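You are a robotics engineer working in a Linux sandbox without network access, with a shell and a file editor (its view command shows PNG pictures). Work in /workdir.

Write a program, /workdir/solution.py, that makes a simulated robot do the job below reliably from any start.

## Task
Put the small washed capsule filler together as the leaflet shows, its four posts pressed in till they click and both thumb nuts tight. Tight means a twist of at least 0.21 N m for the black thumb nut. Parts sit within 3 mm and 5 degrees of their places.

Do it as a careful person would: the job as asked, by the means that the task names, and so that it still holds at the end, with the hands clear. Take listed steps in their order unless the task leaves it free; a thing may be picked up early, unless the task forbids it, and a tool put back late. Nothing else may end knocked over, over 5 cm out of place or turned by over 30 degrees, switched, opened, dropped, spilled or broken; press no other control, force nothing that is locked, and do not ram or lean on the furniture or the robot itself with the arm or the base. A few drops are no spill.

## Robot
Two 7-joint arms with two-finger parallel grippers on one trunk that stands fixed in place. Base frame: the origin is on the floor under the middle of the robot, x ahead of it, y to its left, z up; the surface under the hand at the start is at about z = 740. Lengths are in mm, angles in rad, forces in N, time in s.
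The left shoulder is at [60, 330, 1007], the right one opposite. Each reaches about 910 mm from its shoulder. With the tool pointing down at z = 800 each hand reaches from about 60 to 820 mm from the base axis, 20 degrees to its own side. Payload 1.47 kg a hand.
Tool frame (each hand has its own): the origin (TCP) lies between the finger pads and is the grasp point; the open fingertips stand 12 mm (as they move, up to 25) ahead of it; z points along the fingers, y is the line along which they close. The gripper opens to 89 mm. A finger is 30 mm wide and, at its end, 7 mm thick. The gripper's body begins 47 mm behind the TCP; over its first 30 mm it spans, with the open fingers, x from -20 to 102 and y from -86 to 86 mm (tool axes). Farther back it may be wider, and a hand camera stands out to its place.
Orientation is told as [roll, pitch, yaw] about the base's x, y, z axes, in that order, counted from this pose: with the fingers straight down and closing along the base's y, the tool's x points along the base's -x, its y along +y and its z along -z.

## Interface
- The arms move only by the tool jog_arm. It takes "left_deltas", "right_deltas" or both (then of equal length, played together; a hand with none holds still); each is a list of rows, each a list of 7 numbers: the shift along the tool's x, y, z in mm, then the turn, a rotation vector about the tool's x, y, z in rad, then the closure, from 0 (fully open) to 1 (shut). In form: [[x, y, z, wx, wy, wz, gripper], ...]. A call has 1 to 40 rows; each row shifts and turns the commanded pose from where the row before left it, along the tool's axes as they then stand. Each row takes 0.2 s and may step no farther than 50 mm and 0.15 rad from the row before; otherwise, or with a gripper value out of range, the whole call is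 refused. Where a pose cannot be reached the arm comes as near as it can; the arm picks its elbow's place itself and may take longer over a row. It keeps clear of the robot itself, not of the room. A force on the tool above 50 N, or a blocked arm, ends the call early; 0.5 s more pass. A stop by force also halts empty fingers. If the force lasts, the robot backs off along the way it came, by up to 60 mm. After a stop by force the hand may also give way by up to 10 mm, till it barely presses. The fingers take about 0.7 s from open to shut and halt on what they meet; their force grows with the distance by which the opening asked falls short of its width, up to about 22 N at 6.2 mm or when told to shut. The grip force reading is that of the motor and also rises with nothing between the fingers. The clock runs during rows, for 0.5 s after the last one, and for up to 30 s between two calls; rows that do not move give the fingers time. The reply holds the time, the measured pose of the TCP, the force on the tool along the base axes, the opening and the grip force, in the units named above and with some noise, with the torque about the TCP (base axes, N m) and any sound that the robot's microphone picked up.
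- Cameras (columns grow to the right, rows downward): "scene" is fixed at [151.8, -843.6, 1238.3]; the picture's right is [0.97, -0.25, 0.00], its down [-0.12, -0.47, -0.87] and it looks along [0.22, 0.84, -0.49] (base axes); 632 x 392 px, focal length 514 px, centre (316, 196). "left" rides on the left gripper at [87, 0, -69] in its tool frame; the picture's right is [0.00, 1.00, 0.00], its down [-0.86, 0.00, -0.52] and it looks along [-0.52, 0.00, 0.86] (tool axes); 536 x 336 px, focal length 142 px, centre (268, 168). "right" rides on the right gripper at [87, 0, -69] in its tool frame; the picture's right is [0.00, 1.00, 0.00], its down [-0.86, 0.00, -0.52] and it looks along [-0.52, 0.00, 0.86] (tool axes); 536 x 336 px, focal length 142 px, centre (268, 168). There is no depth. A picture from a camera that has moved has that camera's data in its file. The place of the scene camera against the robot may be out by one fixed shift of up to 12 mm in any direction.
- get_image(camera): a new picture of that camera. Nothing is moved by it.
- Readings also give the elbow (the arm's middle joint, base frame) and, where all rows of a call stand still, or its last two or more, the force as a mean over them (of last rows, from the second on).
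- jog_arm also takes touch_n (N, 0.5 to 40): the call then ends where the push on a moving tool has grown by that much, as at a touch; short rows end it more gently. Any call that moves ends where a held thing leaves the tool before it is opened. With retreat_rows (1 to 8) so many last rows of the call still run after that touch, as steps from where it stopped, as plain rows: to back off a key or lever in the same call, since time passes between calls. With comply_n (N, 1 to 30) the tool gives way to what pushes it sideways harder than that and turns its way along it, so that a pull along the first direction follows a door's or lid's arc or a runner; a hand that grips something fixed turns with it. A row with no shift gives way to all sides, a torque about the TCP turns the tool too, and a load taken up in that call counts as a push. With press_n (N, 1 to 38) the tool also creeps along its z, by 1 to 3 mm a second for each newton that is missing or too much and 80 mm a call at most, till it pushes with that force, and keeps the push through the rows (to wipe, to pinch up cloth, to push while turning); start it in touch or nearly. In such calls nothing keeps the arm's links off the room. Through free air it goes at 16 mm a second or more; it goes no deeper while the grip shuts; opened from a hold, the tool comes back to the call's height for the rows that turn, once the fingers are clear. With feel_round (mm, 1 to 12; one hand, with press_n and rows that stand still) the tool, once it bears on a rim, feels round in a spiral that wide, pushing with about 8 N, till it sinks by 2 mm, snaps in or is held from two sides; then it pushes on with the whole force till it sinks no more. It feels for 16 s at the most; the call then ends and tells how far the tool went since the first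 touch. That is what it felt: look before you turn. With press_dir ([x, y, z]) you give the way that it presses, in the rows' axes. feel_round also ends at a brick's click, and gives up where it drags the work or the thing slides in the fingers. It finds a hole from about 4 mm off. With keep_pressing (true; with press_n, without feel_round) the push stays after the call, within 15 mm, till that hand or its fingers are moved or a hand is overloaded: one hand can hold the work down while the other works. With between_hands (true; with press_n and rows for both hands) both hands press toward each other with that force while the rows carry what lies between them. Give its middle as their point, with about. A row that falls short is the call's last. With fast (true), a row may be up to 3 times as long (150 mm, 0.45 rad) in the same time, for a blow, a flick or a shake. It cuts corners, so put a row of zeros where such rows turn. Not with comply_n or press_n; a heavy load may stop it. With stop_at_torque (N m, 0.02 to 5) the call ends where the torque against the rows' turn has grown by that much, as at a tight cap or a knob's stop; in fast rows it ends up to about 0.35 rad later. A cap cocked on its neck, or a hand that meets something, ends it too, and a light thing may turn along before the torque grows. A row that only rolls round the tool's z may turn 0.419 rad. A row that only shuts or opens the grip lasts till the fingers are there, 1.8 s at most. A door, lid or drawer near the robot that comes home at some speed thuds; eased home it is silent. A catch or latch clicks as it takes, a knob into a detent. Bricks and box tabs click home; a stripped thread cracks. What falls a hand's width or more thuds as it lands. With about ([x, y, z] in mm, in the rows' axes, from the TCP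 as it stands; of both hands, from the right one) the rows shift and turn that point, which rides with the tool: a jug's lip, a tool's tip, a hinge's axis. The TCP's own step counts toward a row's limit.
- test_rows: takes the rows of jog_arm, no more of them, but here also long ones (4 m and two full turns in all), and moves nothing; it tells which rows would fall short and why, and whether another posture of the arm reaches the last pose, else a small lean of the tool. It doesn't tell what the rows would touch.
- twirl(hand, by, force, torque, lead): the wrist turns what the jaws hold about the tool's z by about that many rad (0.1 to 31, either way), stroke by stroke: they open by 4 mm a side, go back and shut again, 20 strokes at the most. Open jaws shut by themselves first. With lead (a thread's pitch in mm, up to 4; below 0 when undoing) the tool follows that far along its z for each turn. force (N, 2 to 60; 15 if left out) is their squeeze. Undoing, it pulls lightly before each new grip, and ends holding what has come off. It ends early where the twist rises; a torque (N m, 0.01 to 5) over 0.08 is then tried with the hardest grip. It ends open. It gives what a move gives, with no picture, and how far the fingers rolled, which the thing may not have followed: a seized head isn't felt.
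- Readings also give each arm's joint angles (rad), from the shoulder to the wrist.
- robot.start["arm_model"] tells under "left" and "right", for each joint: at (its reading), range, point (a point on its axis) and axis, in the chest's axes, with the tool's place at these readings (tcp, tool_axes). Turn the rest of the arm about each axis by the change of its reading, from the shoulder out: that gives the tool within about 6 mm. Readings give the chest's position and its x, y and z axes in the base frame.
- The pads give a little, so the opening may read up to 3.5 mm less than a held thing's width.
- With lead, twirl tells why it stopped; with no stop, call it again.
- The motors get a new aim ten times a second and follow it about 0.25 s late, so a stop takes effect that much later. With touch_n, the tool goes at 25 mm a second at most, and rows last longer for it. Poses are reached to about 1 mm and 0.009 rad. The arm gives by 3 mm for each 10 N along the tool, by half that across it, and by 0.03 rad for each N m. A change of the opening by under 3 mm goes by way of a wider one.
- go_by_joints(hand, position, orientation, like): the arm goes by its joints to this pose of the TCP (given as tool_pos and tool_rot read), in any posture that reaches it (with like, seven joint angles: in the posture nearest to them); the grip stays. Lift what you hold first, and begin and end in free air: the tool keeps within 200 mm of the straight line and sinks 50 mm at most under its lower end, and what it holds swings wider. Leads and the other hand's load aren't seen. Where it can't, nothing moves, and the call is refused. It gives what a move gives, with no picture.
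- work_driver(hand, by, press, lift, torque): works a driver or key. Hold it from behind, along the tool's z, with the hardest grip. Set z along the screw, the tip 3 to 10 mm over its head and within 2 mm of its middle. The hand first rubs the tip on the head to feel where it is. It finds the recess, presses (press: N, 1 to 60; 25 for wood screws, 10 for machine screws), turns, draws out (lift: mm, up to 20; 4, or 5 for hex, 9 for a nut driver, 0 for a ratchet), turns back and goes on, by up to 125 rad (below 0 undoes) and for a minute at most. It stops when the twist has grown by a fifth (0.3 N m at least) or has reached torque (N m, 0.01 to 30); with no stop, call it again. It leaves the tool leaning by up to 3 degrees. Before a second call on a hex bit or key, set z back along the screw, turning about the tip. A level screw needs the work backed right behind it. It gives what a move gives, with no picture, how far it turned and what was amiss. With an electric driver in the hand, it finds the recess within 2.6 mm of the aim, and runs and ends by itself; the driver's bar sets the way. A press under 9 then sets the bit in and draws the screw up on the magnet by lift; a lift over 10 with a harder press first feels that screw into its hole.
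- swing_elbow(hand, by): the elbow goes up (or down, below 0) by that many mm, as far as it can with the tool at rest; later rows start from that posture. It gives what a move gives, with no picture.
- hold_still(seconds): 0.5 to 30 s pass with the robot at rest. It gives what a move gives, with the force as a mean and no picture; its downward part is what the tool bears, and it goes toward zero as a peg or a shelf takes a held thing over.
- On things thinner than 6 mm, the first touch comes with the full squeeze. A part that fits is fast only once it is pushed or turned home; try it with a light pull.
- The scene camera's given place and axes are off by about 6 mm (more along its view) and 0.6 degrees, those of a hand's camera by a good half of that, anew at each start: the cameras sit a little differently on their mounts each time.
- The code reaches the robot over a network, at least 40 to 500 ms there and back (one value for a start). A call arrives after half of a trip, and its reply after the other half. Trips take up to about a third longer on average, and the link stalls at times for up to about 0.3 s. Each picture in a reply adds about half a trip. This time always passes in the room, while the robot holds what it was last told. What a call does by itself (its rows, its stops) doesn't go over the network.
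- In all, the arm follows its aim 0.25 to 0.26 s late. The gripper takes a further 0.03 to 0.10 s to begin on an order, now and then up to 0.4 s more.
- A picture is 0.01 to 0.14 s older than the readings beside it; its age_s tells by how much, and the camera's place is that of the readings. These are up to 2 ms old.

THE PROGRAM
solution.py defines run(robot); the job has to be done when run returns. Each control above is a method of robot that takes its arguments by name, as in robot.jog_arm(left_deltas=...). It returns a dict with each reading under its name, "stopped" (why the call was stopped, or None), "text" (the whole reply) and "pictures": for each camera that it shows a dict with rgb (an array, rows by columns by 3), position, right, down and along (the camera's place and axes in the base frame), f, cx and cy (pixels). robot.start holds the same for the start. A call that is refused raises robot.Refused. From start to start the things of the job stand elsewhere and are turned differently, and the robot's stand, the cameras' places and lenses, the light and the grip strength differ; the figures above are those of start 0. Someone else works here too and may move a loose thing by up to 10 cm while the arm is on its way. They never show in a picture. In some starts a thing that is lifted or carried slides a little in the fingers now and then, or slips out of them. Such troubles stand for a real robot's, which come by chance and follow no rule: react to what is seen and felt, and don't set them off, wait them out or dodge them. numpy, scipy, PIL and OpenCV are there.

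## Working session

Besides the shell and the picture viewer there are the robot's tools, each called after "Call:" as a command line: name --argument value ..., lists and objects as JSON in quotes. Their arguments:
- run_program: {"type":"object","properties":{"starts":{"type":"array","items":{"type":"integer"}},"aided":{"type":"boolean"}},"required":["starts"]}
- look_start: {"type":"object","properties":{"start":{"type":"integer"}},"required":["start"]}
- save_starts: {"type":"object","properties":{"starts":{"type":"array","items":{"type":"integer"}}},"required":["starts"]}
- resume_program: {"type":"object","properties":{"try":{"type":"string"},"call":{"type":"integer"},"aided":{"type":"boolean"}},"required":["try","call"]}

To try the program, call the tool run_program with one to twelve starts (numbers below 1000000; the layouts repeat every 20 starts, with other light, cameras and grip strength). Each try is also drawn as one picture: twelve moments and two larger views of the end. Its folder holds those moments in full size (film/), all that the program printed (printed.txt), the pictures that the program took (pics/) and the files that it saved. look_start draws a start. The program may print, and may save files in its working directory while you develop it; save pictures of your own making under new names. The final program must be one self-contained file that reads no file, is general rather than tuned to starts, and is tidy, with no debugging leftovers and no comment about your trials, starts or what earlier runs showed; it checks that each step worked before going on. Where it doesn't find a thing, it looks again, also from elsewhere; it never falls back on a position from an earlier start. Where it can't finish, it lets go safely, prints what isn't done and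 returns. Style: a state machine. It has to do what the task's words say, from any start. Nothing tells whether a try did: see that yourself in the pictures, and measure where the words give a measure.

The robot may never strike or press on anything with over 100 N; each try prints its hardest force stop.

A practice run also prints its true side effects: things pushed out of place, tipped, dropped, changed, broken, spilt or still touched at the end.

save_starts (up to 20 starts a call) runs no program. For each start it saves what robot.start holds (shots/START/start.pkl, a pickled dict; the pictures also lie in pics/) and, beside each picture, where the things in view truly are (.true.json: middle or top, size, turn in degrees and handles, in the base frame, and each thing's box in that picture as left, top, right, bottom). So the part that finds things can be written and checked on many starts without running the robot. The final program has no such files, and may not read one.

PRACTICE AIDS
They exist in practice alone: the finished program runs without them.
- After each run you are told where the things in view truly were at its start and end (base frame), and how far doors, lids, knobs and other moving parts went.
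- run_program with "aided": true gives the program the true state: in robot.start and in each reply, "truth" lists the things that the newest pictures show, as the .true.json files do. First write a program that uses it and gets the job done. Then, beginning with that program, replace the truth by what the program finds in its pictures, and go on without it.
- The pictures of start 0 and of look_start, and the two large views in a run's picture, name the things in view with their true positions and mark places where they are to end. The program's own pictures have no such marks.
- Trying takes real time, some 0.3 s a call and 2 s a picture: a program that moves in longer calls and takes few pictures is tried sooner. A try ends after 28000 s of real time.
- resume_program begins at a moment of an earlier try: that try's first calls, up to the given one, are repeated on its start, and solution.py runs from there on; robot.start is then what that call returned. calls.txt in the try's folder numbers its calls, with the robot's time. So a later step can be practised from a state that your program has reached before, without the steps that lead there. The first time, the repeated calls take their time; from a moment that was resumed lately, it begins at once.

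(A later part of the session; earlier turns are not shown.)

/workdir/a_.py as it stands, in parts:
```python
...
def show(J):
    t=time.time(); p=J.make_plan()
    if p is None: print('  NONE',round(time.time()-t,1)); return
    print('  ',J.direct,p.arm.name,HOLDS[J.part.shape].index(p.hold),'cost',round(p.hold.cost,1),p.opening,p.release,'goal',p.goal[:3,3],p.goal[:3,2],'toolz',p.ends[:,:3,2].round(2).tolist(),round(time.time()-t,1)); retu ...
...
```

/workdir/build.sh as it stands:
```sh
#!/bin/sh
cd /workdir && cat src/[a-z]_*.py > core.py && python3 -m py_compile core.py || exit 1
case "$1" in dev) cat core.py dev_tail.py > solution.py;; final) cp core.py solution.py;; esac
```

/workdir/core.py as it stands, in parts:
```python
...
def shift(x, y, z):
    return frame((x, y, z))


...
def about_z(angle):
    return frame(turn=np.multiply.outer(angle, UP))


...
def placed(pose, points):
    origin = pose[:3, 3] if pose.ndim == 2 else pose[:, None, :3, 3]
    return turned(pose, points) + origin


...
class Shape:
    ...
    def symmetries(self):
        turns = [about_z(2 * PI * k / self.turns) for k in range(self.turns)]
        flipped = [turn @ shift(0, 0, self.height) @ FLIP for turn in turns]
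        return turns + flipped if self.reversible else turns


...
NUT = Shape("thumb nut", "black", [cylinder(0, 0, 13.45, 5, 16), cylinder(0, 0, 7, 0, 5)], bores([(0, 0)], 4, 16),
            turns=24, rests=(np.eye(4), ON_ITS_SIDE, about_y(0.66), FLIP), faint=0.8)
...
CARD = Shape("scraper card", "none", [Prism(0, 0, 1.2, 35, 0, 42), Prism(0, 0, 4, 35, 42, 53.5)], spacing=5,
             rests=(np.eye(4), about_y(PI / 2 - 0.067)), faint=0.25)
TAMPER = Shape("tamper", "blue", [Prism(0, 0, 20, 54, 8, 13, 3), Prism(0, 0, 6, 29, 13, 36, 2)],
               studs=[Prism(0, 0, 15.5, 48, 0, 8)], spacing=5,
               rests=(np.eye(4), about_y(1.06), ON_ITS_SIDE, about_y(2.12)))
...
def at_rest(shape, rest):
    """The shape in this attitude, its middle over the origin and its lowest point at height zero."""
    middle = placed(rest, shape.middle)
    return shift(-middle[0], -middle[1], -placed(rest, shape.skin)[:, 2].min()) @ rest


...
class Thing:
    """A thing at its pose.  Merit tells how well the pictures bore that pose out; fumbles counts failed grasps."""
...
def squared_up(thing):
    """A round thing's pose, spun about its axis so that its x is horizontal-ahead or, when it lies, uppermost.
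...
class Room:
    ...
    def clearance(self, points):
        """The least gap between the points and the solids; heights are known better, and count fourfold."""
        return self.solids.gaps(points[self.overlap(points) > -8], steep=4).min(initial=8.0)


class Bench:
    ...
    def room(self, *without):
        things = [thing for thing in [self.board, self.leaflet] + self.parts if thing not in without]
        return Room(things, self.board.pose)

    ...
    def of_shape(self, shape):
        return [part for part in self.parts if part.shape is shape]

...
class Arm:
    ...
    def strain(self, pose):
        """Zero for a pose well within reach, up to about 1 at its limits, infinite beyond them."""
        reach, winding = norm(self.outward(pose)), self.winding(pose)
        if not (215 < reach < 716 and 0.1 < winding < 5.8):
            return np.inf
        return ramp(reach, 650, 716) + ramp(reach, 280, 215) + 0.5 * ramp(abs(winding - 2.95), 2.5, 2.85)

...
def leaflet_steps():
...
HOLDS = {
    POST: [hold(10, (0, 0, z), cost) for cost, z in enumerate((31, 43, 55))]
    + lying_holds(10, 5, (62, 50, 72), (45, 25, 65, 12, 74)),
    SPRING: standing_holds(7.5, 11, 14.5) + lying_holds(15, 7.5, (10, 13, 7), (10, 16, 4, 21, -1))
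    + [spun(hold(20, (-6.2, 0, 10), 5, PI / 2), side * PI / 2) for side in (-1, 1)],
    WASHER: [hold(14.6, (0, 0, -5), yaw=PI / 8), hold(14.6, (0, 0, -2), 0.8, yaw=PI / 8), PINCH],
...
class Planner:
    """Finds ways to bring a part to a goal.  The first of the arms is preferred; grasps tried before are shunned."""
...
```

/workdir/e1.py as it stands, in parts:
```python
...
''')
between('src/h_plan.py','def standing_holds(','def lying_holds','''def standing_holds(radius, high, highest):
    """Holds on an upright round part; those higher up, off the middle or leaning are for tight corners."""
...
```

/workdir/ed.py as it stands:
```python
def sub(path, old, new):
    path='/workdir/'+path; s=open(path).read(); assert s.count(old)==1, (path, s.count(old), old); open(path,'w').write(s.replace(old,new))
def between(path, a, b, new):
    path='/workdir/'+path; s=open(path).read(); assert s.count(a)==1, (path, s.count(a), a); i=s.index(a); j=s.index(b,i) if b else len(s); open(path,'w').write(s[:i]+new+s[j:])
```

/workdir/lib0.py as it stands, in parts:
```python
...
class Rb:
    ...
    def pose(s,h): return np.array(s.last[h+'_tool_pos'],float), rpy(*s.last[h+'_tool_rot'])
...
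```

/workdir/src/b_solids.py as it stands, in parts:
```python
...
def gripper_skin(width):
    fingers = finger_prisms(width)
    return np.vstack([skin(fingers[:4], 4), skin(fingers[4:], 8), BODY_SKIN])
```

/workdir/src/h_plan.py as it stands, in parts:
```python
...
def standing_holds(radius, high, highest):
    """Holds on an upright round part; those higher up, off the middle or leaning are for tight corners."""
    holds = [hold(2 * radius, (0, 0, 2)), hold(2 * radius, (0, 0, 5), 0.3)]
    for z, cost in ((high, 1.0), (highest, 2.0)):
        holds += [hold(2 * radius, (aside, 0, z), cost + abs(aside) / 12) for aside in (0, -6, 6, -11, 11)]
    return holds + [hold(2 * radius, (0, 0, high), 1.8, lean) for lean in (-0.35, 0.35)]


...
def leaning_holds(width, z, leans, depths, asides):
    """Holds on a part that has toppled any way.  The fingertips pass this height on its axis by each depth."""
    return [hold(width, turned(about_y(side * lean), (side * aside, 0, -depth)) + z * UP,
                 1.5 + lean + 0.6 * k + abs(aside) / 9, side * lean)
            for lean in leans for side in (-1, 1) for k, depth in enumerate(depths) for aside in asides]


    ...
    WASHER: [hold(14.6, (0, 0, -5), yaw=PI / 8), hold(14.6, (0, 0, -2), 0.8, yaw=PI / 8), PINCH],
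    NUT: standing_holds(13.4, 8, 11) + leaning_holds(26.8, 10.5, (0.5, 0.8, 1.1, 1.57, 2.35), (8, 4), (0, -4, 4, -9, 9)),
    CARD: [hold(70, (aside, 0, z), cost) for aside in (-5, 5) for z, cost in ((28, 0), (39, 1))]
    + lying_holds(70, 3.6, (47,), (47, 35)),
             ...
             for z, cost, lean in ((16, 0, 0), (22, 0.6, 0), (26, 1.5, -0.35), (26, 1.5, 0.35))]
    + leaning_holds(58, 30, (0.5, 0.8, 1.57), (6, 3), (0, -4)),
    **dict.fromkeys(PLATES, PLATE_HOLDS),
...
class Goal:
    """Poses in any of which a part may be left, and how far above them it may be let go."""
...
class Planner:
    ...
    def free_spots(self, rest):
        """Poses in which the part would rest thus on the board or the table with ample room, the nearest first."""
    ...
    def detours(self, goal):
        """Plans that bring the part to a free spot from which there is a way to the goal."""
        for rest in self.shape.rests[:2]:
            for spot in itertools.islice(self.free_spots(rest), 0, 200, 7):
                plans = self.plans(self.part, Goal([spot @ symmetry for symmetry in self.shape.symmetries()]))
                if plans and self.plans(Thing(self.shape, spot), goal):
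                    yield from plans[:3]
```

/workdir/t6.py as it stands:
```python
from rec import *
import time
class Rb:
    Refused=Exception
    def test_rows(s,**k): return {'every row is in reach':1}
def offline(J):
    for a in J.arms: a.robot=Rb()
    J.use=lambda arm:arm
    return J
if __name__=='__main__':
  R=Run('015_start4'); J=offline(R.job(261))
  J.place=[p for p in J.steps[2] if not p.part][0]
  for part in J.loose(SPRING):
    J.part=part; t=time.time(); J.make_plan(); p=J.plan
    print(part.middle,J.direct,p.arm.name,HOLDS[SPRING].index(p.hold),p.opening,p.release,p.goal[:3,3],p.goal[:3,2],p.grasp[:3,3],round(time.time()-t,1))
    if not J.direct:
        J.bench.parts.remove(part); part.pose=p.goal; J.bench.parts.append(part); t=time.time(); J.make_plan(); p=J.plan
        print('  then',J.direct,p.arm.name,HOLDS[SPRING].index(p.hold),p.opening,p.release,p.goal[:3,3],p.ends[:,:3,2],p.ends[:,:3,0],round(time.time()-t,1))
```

```bash
cd /workdir && ./build.sh dev && OMP_NUM_THREADS=1 timeout 550 python a_.py 2>&1 | tail -40; cat src/a_head.py | sed -n 1,125p
```

```text
   True right 9 cost 2.4 72 66 goal [494.86 -39.76 819.1 ] [0. 0. 1.] toolz [[-0.53, -0.0, -0.85], [0.48, -0.0, -0.88]] 0.1
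tamper 61 2
   True right 10 cost 2.6 66 66 goal [494.86 -39.76 817.9 ] [0. 0. 1.] toolz [[0.22, -0.48, -0.85], [-0.48, 0.0, -0.88]] 0.1
tamper 61 4
   True right 6 cost 2.6 72 66 goal [494.86 -39.76 817.9 ] [0. 0. 1.] toolz [[0.35, 0.4, -0.85], [0.48, -0.0, -0.88]] 0.1
tamper 90 0
   False right 18 cost 2.9 72 66 goal [ 444.46 -414.7   740.  ] [0. 0. 1.] toolz [[-0.7, -0.0, -0.72], [-0.0, -0.72, -0.7]] 0.3
   True right 1 cost 0.6 26 20 goal [494.86 -39.76 816.7 ] [0. 0. 1.] toolz [[-0.0, 0.0, -1.0], [-0.0, -0.0, -1.0]] 0.2
tamper 90 2
   False right 20 cost 3.1 66 66 goal [ 433.35 -425.8   753.54] [0.62 0.62 0.49] toolz [[0.0, -0.0, -1.0], [0.35, 0.35, -0.87]] 1.3
   True right 9 cost 2.4 72 66 goal [494.86 -39.76 819.1 ] [0. 0. 1.] toolz [[-0.38, -0.38, -0.85], [0.48, -0.0, -0.88]] 0.1
tamper 90 4
   False right 20 cost 3.1 66 66 goal [ 433.35 -425.8   753.54] [0.62 0.62 0.49] toolz [[0.0, 0.0, -1.0], [0.35, 0.35, -0.87]] 1.1
   True right 9 cost 2.4 72 66 goal [494.86 -39.76 819.1 ] [0. 0. 1.] toolz [[-0.38, -0.38, -0.85], [0.48, -0.0, -0.88]] 0.1
tamper 121 0
  NONE 1.4
tamper 121 2
  NONE 1.5
tamper 121 4
  NONE 1.4
scraper card 86 0
   True right 4 cost 1.5 84 78 goal [447.86 -39.7  769.7 ] [0. 0. 1.] toolz [[-0.66, -0.0, -0.75], [0.71, -0.0, -0.71]] 0.1
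scraper card 86 2
  NONE 1.1
scraper card 86 4
  NONE 1.1
spring 90 0
   False right 17 cost 3.0 29 23 goal [ 434.46 -414.7   747.5 ] [1. 0. 0.] toolz [[-0.0, -0.0, -1.0], [-0.0, -0.0, -1.0]] 1.7
   True right 22 cost 1.5 29 23 goal [ 512.79 -109.78  792.7 ] [0. 0. 1.] toolz [[0.71, -0.0, -0.71], [-0.18, -0.68, -0.71]] 0.6
spring 90 2
   True right 22 cost 1.5 29 23 goal [ 512.79 -109.78  792.7 ] [0. 0. 1.] toolz [[0.29, -0.64, -0.71], [-0.5, 0.5, -0.71]] 0.3
spring 90 4
   True right 22 cost 1.5 29 23 goal [ 512.79 -109.78  792.7 ] [0. 0. 1.] toolz [[0.46, 0.54, -0.71], [0.18, -0.68, -0.71]] 0.3
post 90 0
   False right 6 cost 3.0 24 18 goal [ 363.7  -445.41  744.74] [0.71 0.71 0.  ] toolz [[-0.0, -0.0, -1.0], [0.0, -0.0, -1.0]] 1.0
   True right 11 cost 1.5 24 18 goal [ 512.79 -109.78  763.8 ] [0. 0. 1.] toolz [[-0.5, -0.5, -0.71], [0.35, 0.61, -0.71]] 0.1
post 90 2
   True right 11 cost 1.5 24 18 goal [ 512.79 -109.78  758.2 ] [0. 0. 1.] toolz [[0.29, -0.64, -0.71], [-0.35, 0.61, -0.71]] 0.1
post 90 4
   True right 11 cost 1.5 24 18 goal [ 512.79 -109.78  758.2 ] [0. 0. 1.] toolz [[0.46, 0.54, -0.71], [0.5, -0.5, -0.71]] 0.1
"""Assembles the small capsule filler in the order of its leaflet.

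Lengths are in mm, angles in rad, forces in N.  A pose is a 4x4 matrix.
"""
import copy
import enum
import functools
import itertools
from dataclasses import dataclass, field, replace

import cv2
import numpy as np
from scipy import ndimage
from scipy.optimize import least_squares
from scipy.spatial.transform import Rotation

PI = np.pi
UP = np.array([0.0, 0.0, 1.0])
HANDS = ("left", "right")


# ---------------------------------------------------------------- geometry

def frame(at=(0, 0, 0), turn=(0, 0, 0)):
    """The pose with this origin and this rotation vector (or arrays of them)."""
    at, turn = np.broadcast_arrays(np.asarray(at, float), np.asarray(turn, float))
    pose = np.zeros(at.shape[:-1] + (4, 4))
    pose[..., :3, :3] = Rotation.from_rotvec(turn.copy()).as_matrix()
    pose[..., :3, 3] = at
    pose[..., 3, 3] = 1
    return pose


def shift(x, y, z):
    return frame((x, y, z))


def about_x(angle):
    return frame(turn=(angle, 0, 0))


def about_y(angle):
    return frame(turn=(0, angle, 0))


def about_z(angle):
    return frame(turn=np.multiply.outer(angle, UP))


def inv(pose):
    return np.linalg.inv(pose)


def turned(pose, vectors):
    return np.asarray(vectors, float) @ np.swapaxes(pose[..., :3, :3], -1, -2)


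def placed(pose, points):
    origin = pose[:3, 3] if pose.ndim == 2 else pose[:, None, :3, 3]
    return turned(pose, points) + origin


def moved_to(pose, at):
    pose = pose.copy()
    pose[:3, 3] = at
    return pose


def raised(pose, by):
    return shift(0, 0, by) @ pose


def turn_of(pose):
    return Rotation.from_matrix(pose[..., :3, :3]).as_rotvec()


def norm(vectors):
    return np.linalg.norm(vectors, axis=-1)


def unit(vectors):
    return vectors / np.maximum(norm(vectors), 1e-9)[..., None]


def dot(a, b):
    return np.einsum("...i,...i->...", a, b)


def distance(a, b):
    return norm(a[:3, 3] - b[:3, 3])


def wrap(angle):
    return (angle + PI) % (2 * PI) - PI


def tilt(pose):
    """The angle between a pose's z and the vertical."""
    return np.arccos(np.clip(pose[2, 2], -1, 1))


def heading(pose):
    """The turn about the vertical that is left when a pose is stood upright."""
    return np.arctan2(pose[1, 0] - pose[0, 1], pose[0, 0] + pose[1, 1])


def level_at(pose, z):
    return frame((*pose[:2, 3], z), (0, 0, heading(pose)))


def upright(pose):
    return level_at(pose, pose[2, 3])


DOWN = about_y(PI)


def pointing_down(at, yaw):
    """The tool's pose with the fingers straight down."""
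    return frame(at, (0, 0, yaw)) @ DOWN
```

```bash
cd /workdir && cat > b_.py <<'EOF'
exec(open('a_.py').read().split('# other attitudes')[0])
sh=CARD
for q in B.of_shape(sh): B.parts.remove(q)
J.place=leaflet_steps()[9][0]
for st in leaflet_steps()[6:9]: B.parts.append(Thing(st[0].shape,J.base.pose@st[0].pose))
for yaw in (0,1,2,3,4,5):
    J.part=part=Thing(sh,shift(420,-420,740)@about_z(yaw)@at_rest(sh,sh.rests[1])); B.parts.append(part)
    P=Planner(part,B,J.arms[::-1],[])
    print(yaw,[len(P.takes(part,w,J.arms[1])) for w in HOLDS[sh]])
    for w in HOLDS[sh][4:]:
        for tool in part.pose@np.array(sh.symmetries())@w.grip:
            if tool[2,2]<-0.5: print('   ',round(J.arms[1].strain(tool),1),round(P.room.clearance(placed(tool,gripper_skin(70))),1),round(placed(tool,gripper_skin(70))[:,2].min()-740,1),round(placed(tool,gripper_skin(78))[:,2].min()-740,1),end=';')
    print()
    B.parts.remove(part)
print(B.board.pose[:3,3])
EOF
OMP_NUM_THREADS=1 timeout 550 python b_.py 2>&1 | tail -40; sed -n '/^def tip_depth/,$p' src/b_solids.py
```

```text
True 1.3025865763126716 [ 572.95 -364.84  753.04] [-0.12 -0.84  0.52] 58.60236817726144 14.586073398590088
   True right 3 cost 1.5 40.8 34.8 goal [ 494.74 -151.76  815.  ] [0. 0. 1.] toolz [[0.12, 0.84, -0.52], [0.0, -0.0, -1.0]] 0.2
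0 [0, 0, 0, 0, 1, 1, 0, 0, 0, 0]
    0.0 4.2 1.0 1.0;    0.0 4.2 1.0 3.4;    0.0 1.0 0.2 2.6;    inf 8.0 2.0 3.8;    inf 4.2 1.0 3.4;    inf 1.0 0.2 2.6;
1 [0, 0, 0, 0, 0, 1, 0, 1, 1, 0]
    0.0 -23.7 1.0 1.0;    0.0 4.2 1.0 3.4;    0.0 1.0 0.2 2.6;    0.0 7.2 2.0 3.8;    0.0 4.2 1.0 3.4;    0.0 1.0 0.2 2.6;
2 [0, 0, 0, 0, 0, 0, 0, 0, 0, 0]
    0.0 -23.7 1.0 1.0;    0.0 -4.2 1.0 3.4;    0.0 1.0 0.2 2.6;    0.0 -4.0 2.0 3.8;    0.0 -4.2 1.0 3.4;    0.0 1.0 0.2 2.6;
3 [0, 0, 0, 0, 0, 0, 0, 0, 1, 0]
    inf 4.2 1.0 1.0;    inf 4.2 1.0 3.4;    inf 1.0 0.2 2.6;    inf 8.0 2.0 3.8;    0.0 4.2 1.0 3.4;    0.0 1.0 0.2 2.6;
4 [0, 0, 0, 0, 0, 0, 0, 0, 0, 0]
    0.0 -6.4 1.0 1.0;    0.0 -6.3 1.0 3.4;    0.0 1.0 0.2 2.6;    0.0 -6.4 2.0 3.8;    0.0 -6.3 1.0 3.4;    0.0 1.0 0.2 2.6;
5 [0, 0, 0, 0, 1, 1, 0, 1, 1, 0]
    0.0 4.2 1.0 1.0;    0.0 4.2 1.0 3.4;    0.0 1.0 0.2 2.6;    0.0 8.0 2.0 3.8;    0.0 4.2 1.0 3.4;    0.0 1.0 0.2 2.6;
[434.86 -39.69 740.  ]
def tip_depth(width):
    """How far the fingertips stand ahead of the TCP at this opening."""
    return np.sqrt(55 ** 2 - (35.5 - (OPEN - width) / 2) ** 2) - 30


def finger_prisms(width):
    tip = tip_depth(width)
    steps = [(0, 7, 0, 10), (0, 13, 10, 40), (0, 25, 36, 52), (6, 38, 48, 64), (18, 52, 59, 90)]
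    return [Prism(0, side * (width + inner + outer) / 2, 15, (outer - inner) / 2, tip - far, tip - close)
            for inner, outer, close, far in steps for side in (-1, 1)]


PALM = [Prism(0, 0, 30, 54, -70, -47), Prism(0, 0, 37, 54, -130, -70), Prism(-44, 0, 14, 18, -122, -80)]
CAMERA_BOX = [Prism(93.5, 0, 18.5, 14, -105, -65), Prism(60, 0, 25, 8, -130, -92)]
WRIST = [cylinder(0, 0, 62, -260, -130)]
BODY_SKIN = np.vstack([skin(PALM + CAMERA_BOX, 9), skin(WRIST, 25)])


@functools.lru_cache(maxsize=64)
def gripper_skin(width):
    fingers = finger_prisms(width)
    return np.vstack([skin(fingers[:4], 4), skin(fingers[4:], 8), BODY_SKIN])
```

```bash
cd /workdir && cat > b_.py <<'EOF'
exec(open('a_.py').read().split('t=time.time(); print(J.bench.confirm')[0])
B.parts.remove(part)
for sh,k,r in ((NUT,5,3),(TAMPER,10,3),(TAMPER,10,2)):
  for q in B.of_shape(sh): B.parts.remove(q)
  J.place=leaflet_steps()[k][0]
  for yaw in (0,2):
    J.part=part=Thing(sh,shift(420,-460,740)@about_z(yaw)@at_rest(sh,sh.rests[r])); B.parts.append(part)
    P=Planner(part,B,J.arms[::-1],[])
    print(sh.name,r,yaw,[(i,len(P.takes(part,w,J.arms[1]))) for i,w in enumerate(HOLDS[sh]) if P.takes(part,w,J.arms[1])])
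    show(J)
    if yaw==0:
      for i,w in enumerate(HOLDS[sh]):
        for tool in squared_up(part)@np.array(sh.symmetries())@w.grip:
            if tool[2,2]<-0.5 and abs(tool[2,1])<0.14: print('   ',i,round(J.arms[1].strain(tool),1),round(placed(tool,gripper_skin(w.width))[:,2].min()-740,1),end=';'); break
      print()
    B.parts.remove(part)
EOF
OMP_NUM_THREADS=1 timeout 550 python b_.py 2>&1 | tail -40
```

```text
thumb nut 3 0 []
  NONE 4.4
    94 0.8 -10.8;    95 0.9 -13.6;    96 0.8 -7.9;    97 0.9 -17.2;    98 0.8 -4.4;    99 0.9 -8.0;    100 0.9 -10.8;    101 0.8 -5.1;    102 1.0 -14.4;    103 0.8 -1.6;    104 0.0 -16.7;    105 0.0 -19.5;    106 0.0 -13.8;    107 0.0 -23.1;    108 0.0 -10.3;    109 0.0 -13.9;    110 0.0 -16.7;    111 0.0 -11.0;    112 0.0 -20.3;    113 0.0 -7.5;
thumb nut 3 2 []
  NONE 5.0
tamper 3 0 []
  NONE 0.7
    20 inf -4.7;    21 inf -6.8;    22 inf -2.1;    23 inf -4.2;    24 0.0 -4.7;    25 0.0 -6.8;    26 0.0 -2.1;    27 0.0 -4.2;
tamper 3 2 []
  NONE 0.7
tamper 2 0 [(18, 1), (24, 1), (25, 1), (26, 1), (27, 1)]
   True right 18 cost 2.9 72 66 goal [494.86 -39.76 816.7 ] [0. 0. 1.] toolz [[-0.7, -0.0, -0.72], [0.72, -0.0, -0.7]] 0.1
    12 inf 5.2;    13 inf 2.5;    14 inf 7.4;    15 inf 4.6;    16 0.0 -0.5;    17 0.0 -3.3;    18 0.0 1.7;    19 0.0 -1.1;    20 inf 14.0;    21 inf 14.0;    22 inf 17.0;    23 inf 17.0;    24 0.0 14.0;    25 0.0 14.0;    26 0.0 17.0;    27 0.0 17.0;
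tamper 2 2 [(12, 1), (13, 1), (14, 1), (15, 1), (20, 1), (21, 1), (22, 1), (23, 1), (24, 1), (25, 1), (26, 1), (27, 1)]
   True right 12 cost 2.3 72 66 goal [494.86 -39.76 816.7 ] [0. 0. 1.] toolz [[0.29, -0.63, -0.72], [0.72, -0.0, -0.7]] 0.1
```

```bash
cd /workdir && cat > b_.py <<'EOF'
from ed import *
sub('src/h_plan.py','''    NUT: standing_holds(13.4, 8, 11) + leaning_holds(26.8, 10.5, (0.5, 0.8, 1.1, 1.57, 2.35), (8, 4), (0, -4, 4, -9, 9)),
''','''    NUT: standing_holds(13.4, 8, 11) + leaning_holds(26.8, 10.5, (0.5, 0.8, 1.1, 1.57), (8, 4), (0, -4, 4, -9, 9))
    + leaning_holds(26.8, 10.5, (2.55,), (2.8,), (12,)),
''')
sub('src/h_plan.py','''leaning_holds(58, 30, (0.5, 0.8, 1.57), (6, 3), (0, -4)),''','''leaning_holds(58, 30, (0.5, 0.8, 1.57), (6, 3, -1), (0, -4)),''')
sub('src/h_plan.py','''        """Plans that bring the part to a free spot from which there is a way to the goal."""
        for rest in self.shape.rests[:2]:
            for spot in itertools.islice(self.free_spots(rest), 0, 200, 7):
                plans = self.plans(self.part, Goal([spot @ symmetry for symmetry in self.shape.symmetries()]))
''','''        """Plans that bring the part to a free spot from which there is a way to the goal; last, by a short fall."""
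        for drop, rest in itertools.product((0, 16), self.shape.rests[:2]):
            for spot in itertools.islice(self.free_spots(rest), 0, 200, 7):
                plans = self.plans(self.part, Goal([spot @ symmetry for symmetry in self.shape.symmetries()], drop))
''')
EOF
python b_.py && ./build.sh dev && cat > b_.py <<'EOF'
exec(open('a_.py').read().split('t=time.time(); print(J.bench.confirm')[0])
B.parts.remove(part)
for sh,k,r in ((NUT,5,3),(TAMPER,10,3),(CARD,9,1)):
  for q in B.of_shape(sh): B.parts.remove(q)
  J.place=leaflet_steps()[k][0]
  for yaw in (0,2,4):
    J.part=part=Thing(sh,shift(420,-460,740)@about_z(yaw)@at_rest(sh,sh.rests[r])); B.parts.append(part)
    print(sh.name,r,yaw)
    p=show(J)
    B.parts.remove(part)
EOF
OMP_NUM_THREADS=1 timeout 550 python b_.py 2>&1 | tail -40; free -m; cat dev.json
```

```text
thumb nut 3 0
   False right 95 cost 5.4 40.8 34.8 goal [ 419.37 -481.67  766.11] [-0. -1.  0.] toolz [[0.39, 0.39, -0.83], [-0.0, -0.83, -0.56]] 3.2
thumb nut 3 2
   False right 95 cost 5.4 40.8 34.8 goal [ 419.37 -481.67  766.11] [-0. -1.  0.] toolz [[0.39, 0.39, -0.83], [-0.0, -0.83, -0.56]] 2.9
thumb nut 3 4
   False right 95 cost 5.4 40.8 34.8 goal [ 419.37 -481.67  766.11] [-0. -1.  0.] toolz [[0.39, 0.39, -0.83], [-0.0, -0.83, -0.56]] 2.9
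tamper 3 0
   False right 38 cost 4.3 72 66 goal [ 394.4  -480.35  753.54] [0.   0.87 0.49] toolz [[-0.52, -0.0, -0.85], [0.0, 0.49, -0.87]] 0.4
tamper 3 2
   False right 32 cost 4.3 72 66 goal [ 394.4  -480.35  753.54] [0.   0.87 0.49] toolz [[0.22, -0.48, -0.85], [0.0, 0.49, -0.87]] 0.4
tamper 3 4
   False right 32 cost 4.3 72 66 goal [ 394.4  -480.35  753.54] [0.   0.87 0.49] toolz [[0.34, 0.4, -0.85], [0.0, 0.49, -0.87]] 0.6
scraper card 1 0
   True right 4 cost 1.5 84 78 goal [447.86 -39.7  769.7 ] [0. 0. 1.] toolz [[-0.66, -0.0, -0.75], [0.71, -0.0, -0.71]] 0.0
scraper card 1 2
   True right 7 cost 1.5 84 78 goal [447.86 -39.7  769.7 ] [0. 0. 1.] toolz [[0.27, -0.6, -0.75], [0.71, -0.0, -0.71]] 0.1
scraper card 1 4
   True right 7 cost 1.5 84 78 goal [447.86 -39.7  769.7 ] [0. 0. 1.] toolz [[0.43, 0.5, -0.75], [0.71, -0.0, -0.71]] 0.1
               total        used        free      shared  buff/cache   available
Mem:            3987         374        3193          13         656        3612
Swap:              0           0           0
{"p":0.25}
```

Call:
run_program --starts '[2002,2004,2005,2009,2012,2015,2016,2017,2019]' --aided true

```text
start 2002: the program ran to its end; ended at 3354 s after 1714 calls; force stops 0; side effects: none; picture: runs/030_start2002/film.png
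truly, at the start (base frame, mm): coil spring middle [397.0, -145.0, 762.0], turned 139.0 degrees; coil spring middle [351.0, 29.0, 762.0], turned -5.0 degrees; coil spring middle [396.0, -243.0, 762.0], turned 149.0 degrees; coil spring middle [443.0, -274.0, 750.0], turned 144.0 degrees; ejector plate middle [534.0, 357.0, 760.0], turned -32.0 degrees; long hole plate middle [285.0, 60.0, 770.0], turned -90.0 degrees; small middle plate middle [275.0, 285.0, 768.0], turned -90.0 degrees; small capping plate middle [377.0, 285.0, 769.0], turned -90.0 degrees; small guard frame middle [270.0, -165.0, 770.0], turned -90.0 degrees; steel washer middle [447.0, -105.0, 761.0], turned -90.0 degrees; steel washer middle [447.0, -145.0, 761.0], turned -90.0 degrees; small blue tamper middle [540.0, -77.0, 770.0], turned 81.0 degrees; white scraper card middle [525.0, 60.0, 779.0], turned -90.0 degrees; guide post middle [345.0, -105.0, 795.0], turned -90.0 degrees; guide post middle [345.0, -145.0, 795.0], turned -90.0 degrees; guide post middle [345.0, -185.0, 795.0], turned -90.0 degrees
truly, at the end (base frame, mm): coil spring middle [463.0, 130.0, 785.0], turned 27.0 degrees; coil spring middle [463.0, -10.0, 785.0], turned 164.0 degrees; ejector plate middle [446.0, 60.0, 778.0], turned -90.0 degrees; long hole plate middle [445.0, 61.0, 801.0], turned -90.0 degrees; small middle plate middle [275.0, 285.0, 768.0], turned -90.0 degrees; small capping plate middle [377.0, 285.0, 769.0], turned -90.0 degrees; small guard frame middle [270.0, -165.0, 770.0], turned -91.0 degrees; steel washer middle [445.0, 172.0, 808.0], turned -46.0 degrees; small blue tamper middle [540.0, -77.0, 770.0], turned 81.0 degrees; white scraper card middle [525.0, 60.0, 779.0], turned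 -90.0 degrees; guide post middle [427.0, 130.0, 802.0], turned -75.0 degrees; guide post middle [463.0, -10.0, 802.0], turned -84.0 degrees; guide post middle [379.0, -46.0, 772.0], turned -51.0 degrees; black thumb nut middle [310.0, -240.0, 760.0], turned -119.0 degrees; divider middle [565.0, -550.0, 774.0], turned 0.0 degrees; slotted block middle [565.0, -550.0, 750.0], turned 0.0 degrees
11 placed, 3354s; the thumb nut cannot be taken as it lies; approach: the thumb nut cannot be taken as it lies; the thumb nut is no longer where it was; approach: the thumb nut cannot be taken as it lies; approach: the thumb nut cannot be taken as it lies; GAVE UP thumb nut; not done: middle plate, capping plate, guard frame, scraper card, tamper

start 2004: the program ran to its end; ended at 2053 s after 1117 calls; force stops 0; side effects: none; picture: runs/030_start2004/film.png
truly, at the start (base frame, mm): coil spring middle [446.0, 144.0, 762.0], turned 118.0 degrees; coil spring middle [312.0, 201.0, 747.0], turned 93.0 degrees; coil spring middle [508.0, -47.0, 762.0], turned 48.0 degrees; coil spring middle [435.0, -20.0, 762.0], turned -88.0 degrees; ejector plate middle [580.0, 335.0, 772.0], turned -90.0 degrees; long hole plate middle [385.0, 110.0, 770.0], turned -90.0 degrees; small middle plate middle [375.0, 335.0, 768.0], turned -90.0 degrees; small capping plate middle [477.0, 335.0, 769.0], turned -90.0 degrees; small guard frame middle [370.0, -115.0, 770.0], turned -90.0 degrees; steel washer middle [547.0, -95.0, 761.0], turned -90.0 degrees; small blue tamper middle [610.0, -115.0, 770.0], turned -90.0 degrees; white scraper card middle [625.0, 110.0, 779.0], turned -90.0 degrees; guide post middle [445.0, -55.0, 795.0], turned -90.0 degrees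; guide post middle [445.0, -95.0, 795.0], turned -90.0 degrees; guide post middle [445.0, -135.0, 795.0], turned -90.0 degrees; guide post middle [445.0, -175.0, 795.0], turned -90.0 degrees
truly, at the end (base frame, mm): coil spring middle [526.0, 180.0, 785.0], turned 165.0 degrees; ejector plate middle [545.0, 111.0, 778.0], turned -90.0 degrees; long hole plate middle [543.0, 112.0, 801.0], turned -90.0 degrees; small middle plate middle [544.0, 111.0, 811.0], turned -90.0 degrees; small capping plate middle [544.0, 111.0, 820.0], turned -90.0 degrees; small guard frame middle [543.0, 111.0, 831.0], turned -90.0 degrees; steel washer middle [544.0, 223.0, 808.0], turned -46.0 degrees; steel washer middle [548.0, 15.0, 808.0], turned -133.0 degrees; small blue tamper middle [543.0, 111.0, 835.0], turned 90.0 degrees; white scraper card middle [498.0, 110.0, 797.0], turned 90.0 degrees; guide post middle [562.0, 181.0, 802.0], turned -60.0 degrees; guide post middle [526.0, 181.0, 802.0], turned -91.0 degrees; guide post middle [562.0, 41.0, 802.0], turned -75.0 degrees; guide post middle [526.0, 41.0, 802.0], turned -75.0 degrees; black thumb nut middle [544.0, 223.0, 824.0], turned 47.0 degrees; black thumb nut middle [544.0, -1.0, 824.0], turned 130.0 degrees
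18 placed, 2053s; en as it lies; approach: the washer cannot be taken as it lies; approach: the washer cannot be taken as it lies; approach: the washer cannot be taken as it lies; GAVE UP washer; carry: the scraper card left the fingers; check: the scraper card does not show in its place; carry: the tamper left the fingers; the filler is together

start 2005: the program ran to its end; ended at 2543 s after 1187 calls; force stops 0; side effects: none; picture: runs/030_start2005/film.png
truly, at the start (base frame, mm): coil spring middle [656.0, -8.0, 747.0], turned 90.0 degrees; coil spring middle [457.0, -102.0, 762.0], turned -122.0 degrees; coil spring middle [478.0, -480.0, 750.0], turned 76.0 degrees; coil spring middle [619.0, -245.0, 762.0], turned 66.0 degrees; ejector plate middle [580.0, 135.0, 772.0], turned -90.0 degrees; long hole plate middle [385.0, -90.0, 770.0], turned -90.0 degrees; small middle plate middle [375.0, 135.0, 768.0], turned -90.0 degrees; small capping plate middle [477.0, 135.0, 769.0], turned -90.0 degrees; small guard frame middle [370.0, -315.0, 770.0], turned -90.0 degrees; steel washer middle [547.0, -255.0, 761.0], turned -90.0 degrees; steel washer middle [547.0, -295.0, 761.0], turned -90.0 degrees; small blue tamper middle [643.0, -348.0, 770.0], turned 85.0 degrees; white scraper card middle [625.0, -90.0, 779.0], turned -90.0 degrees; guide post middle [445.0, -255.0, 795.0], turned -90.0 degrees; guide post middle [445.0, -295.0, 795.0], turned -90.0 degrees; guide post middle [445.0, -335.0, 795.0], turned -90.0 degrees
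truly, at the end (base frame, mm): coil spring middle [528.0, -161.0, 785.0], turned -167.0 degrees; coil spring middle [478.0, -480.0, 750.0], turned 76.0 degrees; ejector plate middle [546.0, -90.0, 778.0], turned -90.0 degrees; long hole plate middle [545.0, -90.0, 796.0], turned -90.0 degrees; small middle plate middle [545.0, -90.0, 806.0], turned -90.0 degrees; small capping plate middle [456.0, -72.0, 757.0], turned -90.0 degrees; small guard frame middle [370.0, -315.0, 770.0], turned -90.0 degrees; steel washer middle [546.0, -202.0, 811.0], turned -87.0 degrees; steel washer middle [544.0, 22.0, 795.0], turned -49.0 degrees; small blue tamper middle [643.0, -348.0, 770.0], turned 85.0 degrees; white scraper card middle [625.0, -90.0, 779.0], turned -90.0 degrees; guide post middle [564.0, -160.0, 802.0], turned -74.0 degrees; guide post middle [528.0, -160.0, 802.0], turned -90.0 degrees; guide post middle [563.0, -20.0, 802.0], turned -60.0 degrees; guide post middle [527.0, -20.0, 802.0], turned -59.0 degrees; black thumb nut middle [544.0, 22.0, 824.0], turned 80.0 degrees
13 placed, 2543s; pping plate cannot be taken as it lies; approach: the capping plate cannot be taken as it lies; approach: the capping plate cannot be taken as it lies; approach: the capping plate cannot be taken as it lies; approach: the capping plate cannot be taken as it lies; GAVE UP capping plate; not done: guard frame, scraper card, tamper

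start 2009: the program ran to its end; ended at 2587 s after 1343 calls; force stops 0; side effects: none; picture: runs/030_start2009/film.png
truly, at the start (base frame, mm): coil spring middle [211.0, 55.0, 750.0], turned -108.0 degrees; coil spring middle [197.0, -70.0, 750.0], turned 59.0 degrees; coil spring middle [367.0, -377.0, 747.0], turned -1.0 degrees; ejector plate middle [480.0, 185.0, 772.0], turned -90.0 degrees; long hole plate middle [285.0, -40.0, 770.0], turned -90.0 degrees; small middle plate middle [275.0, 185.0, 768.0], turned -90.0 degrees; small capping plate middle [377.0, 185.0, 769.0], turned -90.0 degrees; small guard frame middle [270.0, -265.0, 770.0], turned -90.0 degrees; steel washer middle [447.0, -205.0, 761.0], turned -90.0 degrees; steel washer middle [447.0, -245.0, 761.0], turned -90.0 degrees; small blue tamper middle [513.0, -394.0, 758.0], turned 19.0 degrees; white scraper card middle [525.0, -40.0, 779.0], turned -90.0 degrees; guide post middle [345.0, -205.0, 795.0], turned -90.0 degrees; guide post middle [345.0, -245.0, 795.0], turned -90.0 degrees; guide post middle [345.0, -285.0, 795.0], turned -90.0 degrees; guide post middle [345.0, -325.0, 795.0], turned -90.0 degrees
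truly, at the end (base frame, mm): coil spring middle [421.0, -112.0, 785.0], turned 25.0 degrees; coil spring middle [429.0, 26.0, 785.0], turned -18.0 degrees; ejector plate middle [443.0, -43.0, 778.0], turned -94.0 degrees; long hole plate middle [444.0, -43.0, 801.0], turned -94.0 degrees; small middle plate middle [444.0, -43.0, 811.0], turned -94.0 degrees; small capping plate middle [443.0, -43.0, 820.0], turned -93.0 degrees; small guard frame middle [444.0, -43.0, 831.0], turned -93.0 degrees; steel washer middle [436.0, -155.0, 808.0], turned -91.0 degrees; steel washer middle [451.0, 69.0, 808.0], turned -47.0 degrees; small blue tamper middle [443.0, -42.0, 835.0], turned 86.0 degrees; white scraper card middle [360.0, -42.0, 764.0], turned -94.0 degrees; guide post middle [355.0, -94.0, 767.0], turned -80.0 degrees; guide post middle [457.0, -114.0, 802.0], turned -76.0 degrees; guide post middle [421.0, -112.0, 802.0], turned -80.0 degrees; guide post middle [466.0, 25.0, 802.0], turned -48.0 degrees; black thumb nut middle [436.0, -155.0, 824.0], turned -83.0 degrees
17 placed, 2587s; t hold of the scraper card; approach: the scraper card cannot be taken as it lies; approach: the scraper card cannot be taken as it lies; check: the scraper card does not show in its place; check: the scraper card does not show in its place; the scraper card is no longer where it was; GAVE UP scraper card; the filler is together

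start 2012: the program ran to its end; ended at 3432 s after 1645 calls; force stops 0; side effects: none; picture: runs/030_start2012/film.png
truly, at the start (base frame, mm): coil spring middle [542.0, 161.0, 762.0], turned 157.0 degrees; coil spring middle [436.0, -231.0, 762.0], turned -23.0 degrees; coil spring middle [359.0, 120.0, 762.0], turned 56.0 degrees; coil spring middle [336.0, -266.0, 747.0], turned -2.0 degrees; ejector plate middle [480.0, 285.0, 772.0], turned -90.0 degrees; long hole plate middle [285.0, 60.0, 770.0], turned -90.0 degrees; small middle plate middle [275.0, 285.0, 768.0], turned -90.0 degrees; small capping plate middle [377.0, 285.0, 769.0], turned -90.0 degrees; small guard frame middle [270.0, -165.0, 770.0], turned -90.0 degrees; small blue tamper middle [506.0, -295.0, 758.0], turned -16.0 degrees; white scraper card middle [525.0, 60.0, 779.0], turned -90.0 degrees; guide post middle [345.0, -105.0, 795.0], turned -90.0 degrees; guide post middle [345.0, -145.0, 795.0], turned -90.0 degrees; guide post middle [345.0, -185.0, 795.0], turned -90.0 degrees; guide post middle [345.0, -225.0, 795.0], turned -90.0 degrees; black thumb nut middle [354.0, -53.0, 760.0], turned 53.0 degrees
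truly, at the end (base frame, mm): ejector plate middle [445.0, 59.0, 778.0], turned -90.0 degrees; long hole plate middle [444.0, 61.0, 801.0], turned -90.0 degrees; small middle plate middle [445.0, 60.0, 811.0], turned -90.0 degrees; small capping plate middle [445.0, 60.0, 820.0], turned -90.0 degrees; small guard frame middle [445.0, 60.0, 831.0], turned -90.0 degrees; small blue tamper middle [444.0, 61.0, 835.0], turned -91.0 degrees; white scraper card middle [398.0, 61.0, 797.0], turned -90.0 degrees; guide post middle [462.0, 130.0, 802.0], turned -127.0 degrees; guide post middle [426.0, 130.0, 802.0], turned -60.0 degrees; guide post middle [463.0, -10.0, 802.0], turned -75.0 degrees; guide post middle [427.0, -10.0, 802.0], turned -58.0 degrees; black thumb nut middle [444.0, 172.0, 824.0], turned 81.0 degrees; black thumb nut middle [445.0, -52.0, 824.0], turned 63.0 degrees; divider middle [565.0, -550.0, 774.0], turned 0.0 degrees; slotted block middle [565.0, -550.0, 750.0], turned 0.0 degrees; cloth tray middle [325.0, -775.0, 762.0], turned -90.0 degrees
18 placed, 3432s; e right arm does not get to its pose; approach: the washer cannot be taken as it lies; the washer is no longer where it was; search: the right arm does not get to its pose; GAVE UP washer; pick: the thumb nut left the fingers; carry: the thumb nut left the fingers; carry: the middle plate left the fingers; the filler is together

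start 2015: the program ran to its end; ended at 3088 s after 1408 calls; force stops 0; side effects: none; picture: runs/030_start2015/film.png
truly, at the start (base frame, mm): coil spring middle [209.0, -200.0, 750.0], turned -12.0 degrees; coil spring middle [408.0, -323.0, 747.0], turned 3.0 degrees; coil spring middle [540.0, -121.0, 762.0], turned -27.0 degrees; coil spring middle [287.0, -347.0, 750.0], turned -101.0 degrees; ejector plate middle [480.0, 235.0, 772.0], turned -90.0 degrees; long hole plate middle [285.0, 10.0, 770.0], turned -90.0 degrees; small middle plate middle [275.0, 235.0, 768.0], turned -90.0 degrees; small capping plate middle [377.0, 235.0, 769.0], turned -90.0 degrees; small guard frame middle [270.0, -215.0, 770.0], turned -90.0 degrees; steel washer middle [447.0, -155.0, 761.0], turned -90.0 degrees; steel washer middle [447.0, -195.0, 761.0], turned -90.0 degrees; small blue tamper middle [540.0, -319.0, 766.0], turned -15.0 degrees; white scraper card middle [525.0, 10.0, 779.0], turned -90.0 degrees; guide post middle [345.0, -155.0, 795.0], turned -90.0 degrees; guide post middle [345.0, -195.0, 795.0], turned -90.0 degrees; guide post middle [345.0, -235.0, 795.0], turned -90.0 degrees
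truly, at the end (base frame, mm): ejector plate middle [445.0, 10.0, 778.0], turned -90.0 degrees; long hole plate middle [445.0, 9.0, 801.0], turned -90.0 degrees; small middle plate middle [445.0, 9.0, 811.0], turned -90.0 degrees; small capping plate middle [445.0, 8.0, 820.0], turned -90.0 degrees; small guard frame middle [445.0, 9.0, 831.0], turned -90.0 degrees; steel washer middle [445.0, 121.0, 808.0], turned -22.0 degrees; steel washer middle [444.0, -103.0, 808.0], turned -22.0 degrees; small blue tamper middle [445.0, 9.0, 835.0], turned 90.0 degrees; white scraper card middle [396.0, 8.0, 797.0], turned -90.0 degrees; guide post middle [463.0, 79.0, 802.0], turned -76.0 degrees; guide post middle [427.0, 79.0, 802.0], turned -61.0 degrees; guide post middle [463.0, -61.0, 802.0], turned -61.0 degrees; black thumb nut middle [445.0, 121.0, 824.0], turned -178.0 degrees; black thumb nut middle [444.0, -103.0, 824.0], turned 100.0 degrees; divider middle [565.0, -600.0, 774.0], turned 0.0 degrees; slotted block middle [565.0, -600.0, 750.0], turned 0.0 degrees
18 placed, 3088s; d one; pick: the right arm was stopped in row 3 (right hand): the held thing left the tool; the commanded pose is now the measured one; carry: the washer left the fingers; the washer is no longer where it was; approach: the washer cannot be taken as it lies; approach: the washer cannot be taken as it lies; the filler is together

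start 2016: the program ran to its end; ended at 2298 s after 1171 calls; force stops 0; side effects: none; picture: runs/030_start2016/film.png
truly, at the start (base frame, mm): coil spring middle [356.0, 73.0, 762.0], turned -7.0 degrees; coil spring middle [415.0, -286.0, 762.0], turned -127.0 degrees; coil spring middle [489.0, -326.0, 762.0], turned 28.0 degrees; coil spring middle [226.0, -167.0, 762.0], turned -23.0 degrees; ejector plate middle [480.0, 185.0, 772.0], turned -90.0 degrees; long hole plate middle [285.0, -40.0, 770.0], turned -90.0 degrees; small middle plate middle [275.0, 185.0, 768.0], turned -90.0 degrees; small capping plate middle [377.0, 185.0, 769.0], turned -90.0 degrees; small guard frame middle [318.0, -466.0, 746.0], turned -148.0 degrees; small blue tamper middle [579.0, -294.0, 765.0], turned -169.0 degrees; white scraper card middle [525.0, -40.0, 779.0], turned -90.0 degrees; guide post middle [345.0, -205.0, 795.0], turned -90.0 degrees; guide post middle [345.0, -245.0, 795.0], turned -90.0 degrees; guide post middle [345.0, -285.0, 795.0], turned -90.0 degrees; guide post middle [345.0, -325.0, 795.0], turned -90.0 degrees; black thumb nut middle [259.0, -326.0, 760.0], turned -20.0 degrees
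truly, at the end (base frame, mm): coil spring middle [426.0, -109.0, 785.0], turned 46.0 degrees; ejector plate middle [444.0, -40.0, 778.0], turned -90.0 degrees; long hole plate middle [445.0, -39.0, 801.0], turned -90.0 degrees; small middle plate middle [445.0, -39.0, 811.0], turned -90.0 degrees; small capping plate middle [348.0, -20.0, 757.0], turned -88.0 degrees; small guard frame middle [444.0, -40.0, 821.0], turned -90.0 degrees; steel washer middle [444.0, -152.0, 808.0], turned -89.0 degrees; steel washer middle [445.0, 72.0, 808.0], turned -46.0 degrees; small blue tamper middle [580.0, -294.0, 765.0], turned -169.0 degrees; white scraper card middle [399.0, -41.0, 797.0], turned -90.0 degrees; guide post middle [462.0, -110.0, 802.0], turned -90.0 degrees; guide post middle [426.0, -110.0, 802.0], turned -75.0 degrees; guide post middle [463.0, 30.0, 802.0], turned -60.0 degrees; guide post middle [427.0, 30.0, 802.0], turned -45.0 degrees; black thumb nut middle [445.0, 72.0, 824.0], turned 24.0 degrees; black thumb nut middle [444.0, -152.0, 824.0], turned -52.0 degrees
17 placed, 2298s; proach: the tamper cannot be taken as it lies; approach: the tamper cannot be taken as it lies; approach: the tamper cannot be taken as it lies; approach: the tamper cannot be taken as it lies; approach: the tamper cannot be taken as it lies; approach: the tamper cannot be taken as it lies; GAVE UP tamper; the filler is together

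start 2017: the program ran to its end; ended at 2311 s after 1073 calls; force stops 0; side effects: none; picture: runs/030_start2017/film.png
truly, at the start (base frame, mm): coil spring middle [242.0, -172.0, 750.0], turned 119.0 degrees; coil spring middle [591.0, -123.0, 762.0], turned 129.0 degrees; coil spring middle [307.0, -329.0, 750.0], turned 107.0 degrees; coil spring middle [245.0, -23.0, 750.0], turned -115.0 degrees; ejector plate middle [601.0, 296.0, 760.0], turned -25.0 degrees; long hole plate middle [335.0, 10.0, 770.0], turned -90.0 degrees; small middle plate middle [325.0, 235.0, 768.0], turned -90.0 degrees; small capping plate middle [427.0, 235.0, 769.0], turned -90.0 degrees; small guard frame middle [320.0, -215.0, 770.0], turned -90.0 degrees; small blue tamper middle [537.0, -266.0, 770.0], turned -7.0 degrees; white scraper card middle [575.0, 10.0, 779.0], turned -90.0 degrees; guide post middle [395.0, -155.0, 795.0], turned -90.0 degrees; guide post middle [395.0, -195.0, 795.0], turned -90.0 degrees; guide post middle [395.0, -235.0, 795.0], turned -90.0 degrees; guide post middle [395.0, -275.0, 795.0], turned -90.0 degrees; black thumb nut middle [383.0, -315.0, 751.0], turned -77.0 degrees
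truly, at the end (base frame, mm): coil spring middle [513.0, -60.0, 785.0], turned 150.0 degrees; coil spring middle [476.0, -59.0, 785.0], turned 61.0 degrees; coil spring middle [477.0, 80.0, 785.0], turned -146.0 degrees; ejector plate middle [495.0, 11.0, 778.0], turned -90.0 degrees; long hole plate middle [494.0, 10.0, 801.0], turned -90.0 degrees; small middle plate middle [494.0, 10.0, 811.0], turned -90.0 degrees; small capping plate middle [494.0, 10.0, 820.0], turned -90.0 degrees; small guard frame middle [495.0, 10.0, 831.0], turned -90.0 degrees; small blue tamper middle [494.0, 10.0, 835.0], turned 90.0 degrees; white scraper card middle [448.0, 10.0, 797.0], turned -90.0 degrees; guide post middle [512.0, 80.0, 802.0], turned -59.0 degrees; guide post middle [476.0, 80.0, 802.0], turned -90.0 degrees; guide post middle [512.0, -60.0, 802.0], turned -68.0 degrees; guide post middle [476.0, -60.0, 802.0], turned -76.0 degrees; black thumb nut middle [494.0, 122.0, 824.0], turned -22.0 degrees; black thumb nut middle [494.0, -101.0, 817.0], turned -129.0 degrees
19 placed, 2311s; he thumb nut left the fingers; the thumb nut is no longer where it was; the thumb nut is no longer where it was; approach: the thumb nut cannot be taken as it lies; approach: the thumb nut cannot be taken as it lies; check: the thumb nut does not show in its place; carry: the middle plate left the fingers; the filler is together

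start 2019: the program ran to its end; ended at 2444 s after 1216 calls; force stops 0; side effects: none; picture: runs/030_start2019/film.png
truly, at the start (base frame, mm): coil spring middle [611.0, -294.0, 750.0], turned 91.0 degrees; coil spring middle [399.0, -19.0, 762.0], turned 160.0 degrees; coil spring middle [360.0, -414.0, 750.0], turned -77.0 degrees; coil spring middle [423.0, -293.0, 762.0], turned -169.0 degrees; ejector plate middle [530.0, 185.0, 772.0], turned -90.0 degrees; long hole plate middle [335.0, -40.0, 770.0], turned -90.0 degrees; small middle plate middle [325.0, 185.0, 768.0], turned -90.0 degrees; small capping plate middle [427.0, 185.0, 769.0], turned -90.0 degrees; small guard frame middle [320.0, -265.0, 770.0], turned -90.0 degrees; steel washer middle [497.0, -245.0, 761.0], turned -90.0 degrees; small blue tamper middle [560.0, -265.0, 770.0], turned -90.0 degrees; white scraper card middle [575.0, -40.0, 779.0], turned -90.0 degrees; guide post middle [395.0, -205.0, 795.0], turned -90.0 degrees; guide post middle [395.0, -245.0, 795.0], turned -90.0 degrees; guide post middle [395.0, -285.0, 795.0], turned -90.0 degrees; guide post middle [395.0, -325.0, 795.0], turned -90.0 degrees
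truly, at the end (base frame, mm): ejector plate middle [494.0, -40.0, 778.0], turned -90.0 degrees; long hole plate middle [495.0, -41.0, 801.0], turned -90.0 degrees; small middle plate middle [494.0, -41.0, 811.0], turned -90.0 degrees; small capping plate middle [494.0, -40.0, 820.0], turned -90.0 degrees; small guard frame middle [494.0, -40.0, 831.0], turned -90.0 degrees; steel washer middle [494.0, -153.0, 808.0], turned -90.0 degrees; steel washer middle [468.0, -249.0, 753.0], turned 139.0 degrees; small blue tamper middle [493.0, -40.0, 835.0], turned -90.0 degrees; white scraper card middle [447.0, -40.0, 797.0], turned -90.0 degrees; guide post middle [512.0, -110.0, 802.0], turned 71.0 degrees; guide post middle [476.0, -111.0, 802.0], turned -75.0 degrees; guide post middle [512.0, 30.0, 802.0], turned -61.0 degrees; guide post middle [431.0, -237.0, 757.0], turned -172.0 degrees; black thumb nut middle [494.0, -152.0, 824.0], turned -113.0 degrees; black thumb nut middle [494.0, 72.0, 824.0], turned -142.0 degrees; green t-shirt middle [421.0, 700.0, 770.0], its own corners (two of the hem, then the upper outer ends) [[320.0, 716.0, 746.0], [464.0, 782.0, 753.0], [462.0, 755.0, 745.0], [341.0, 659.0, 745.0]], the middle of its top edge [455.0, 681.0, 754.0], 22% lying open
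17 placed, 2444s; proach: the washer cannot be taken as it lies; approach: the washer cannot be taken as it lies; approach: the washer cannot be taken as it lies; approach: the washer cannot be taken as it lies; approach: the washer cannot be taken as it lies; approach: the washer cannot be taken as it lies; GAVE UP washer; the filler is together
```

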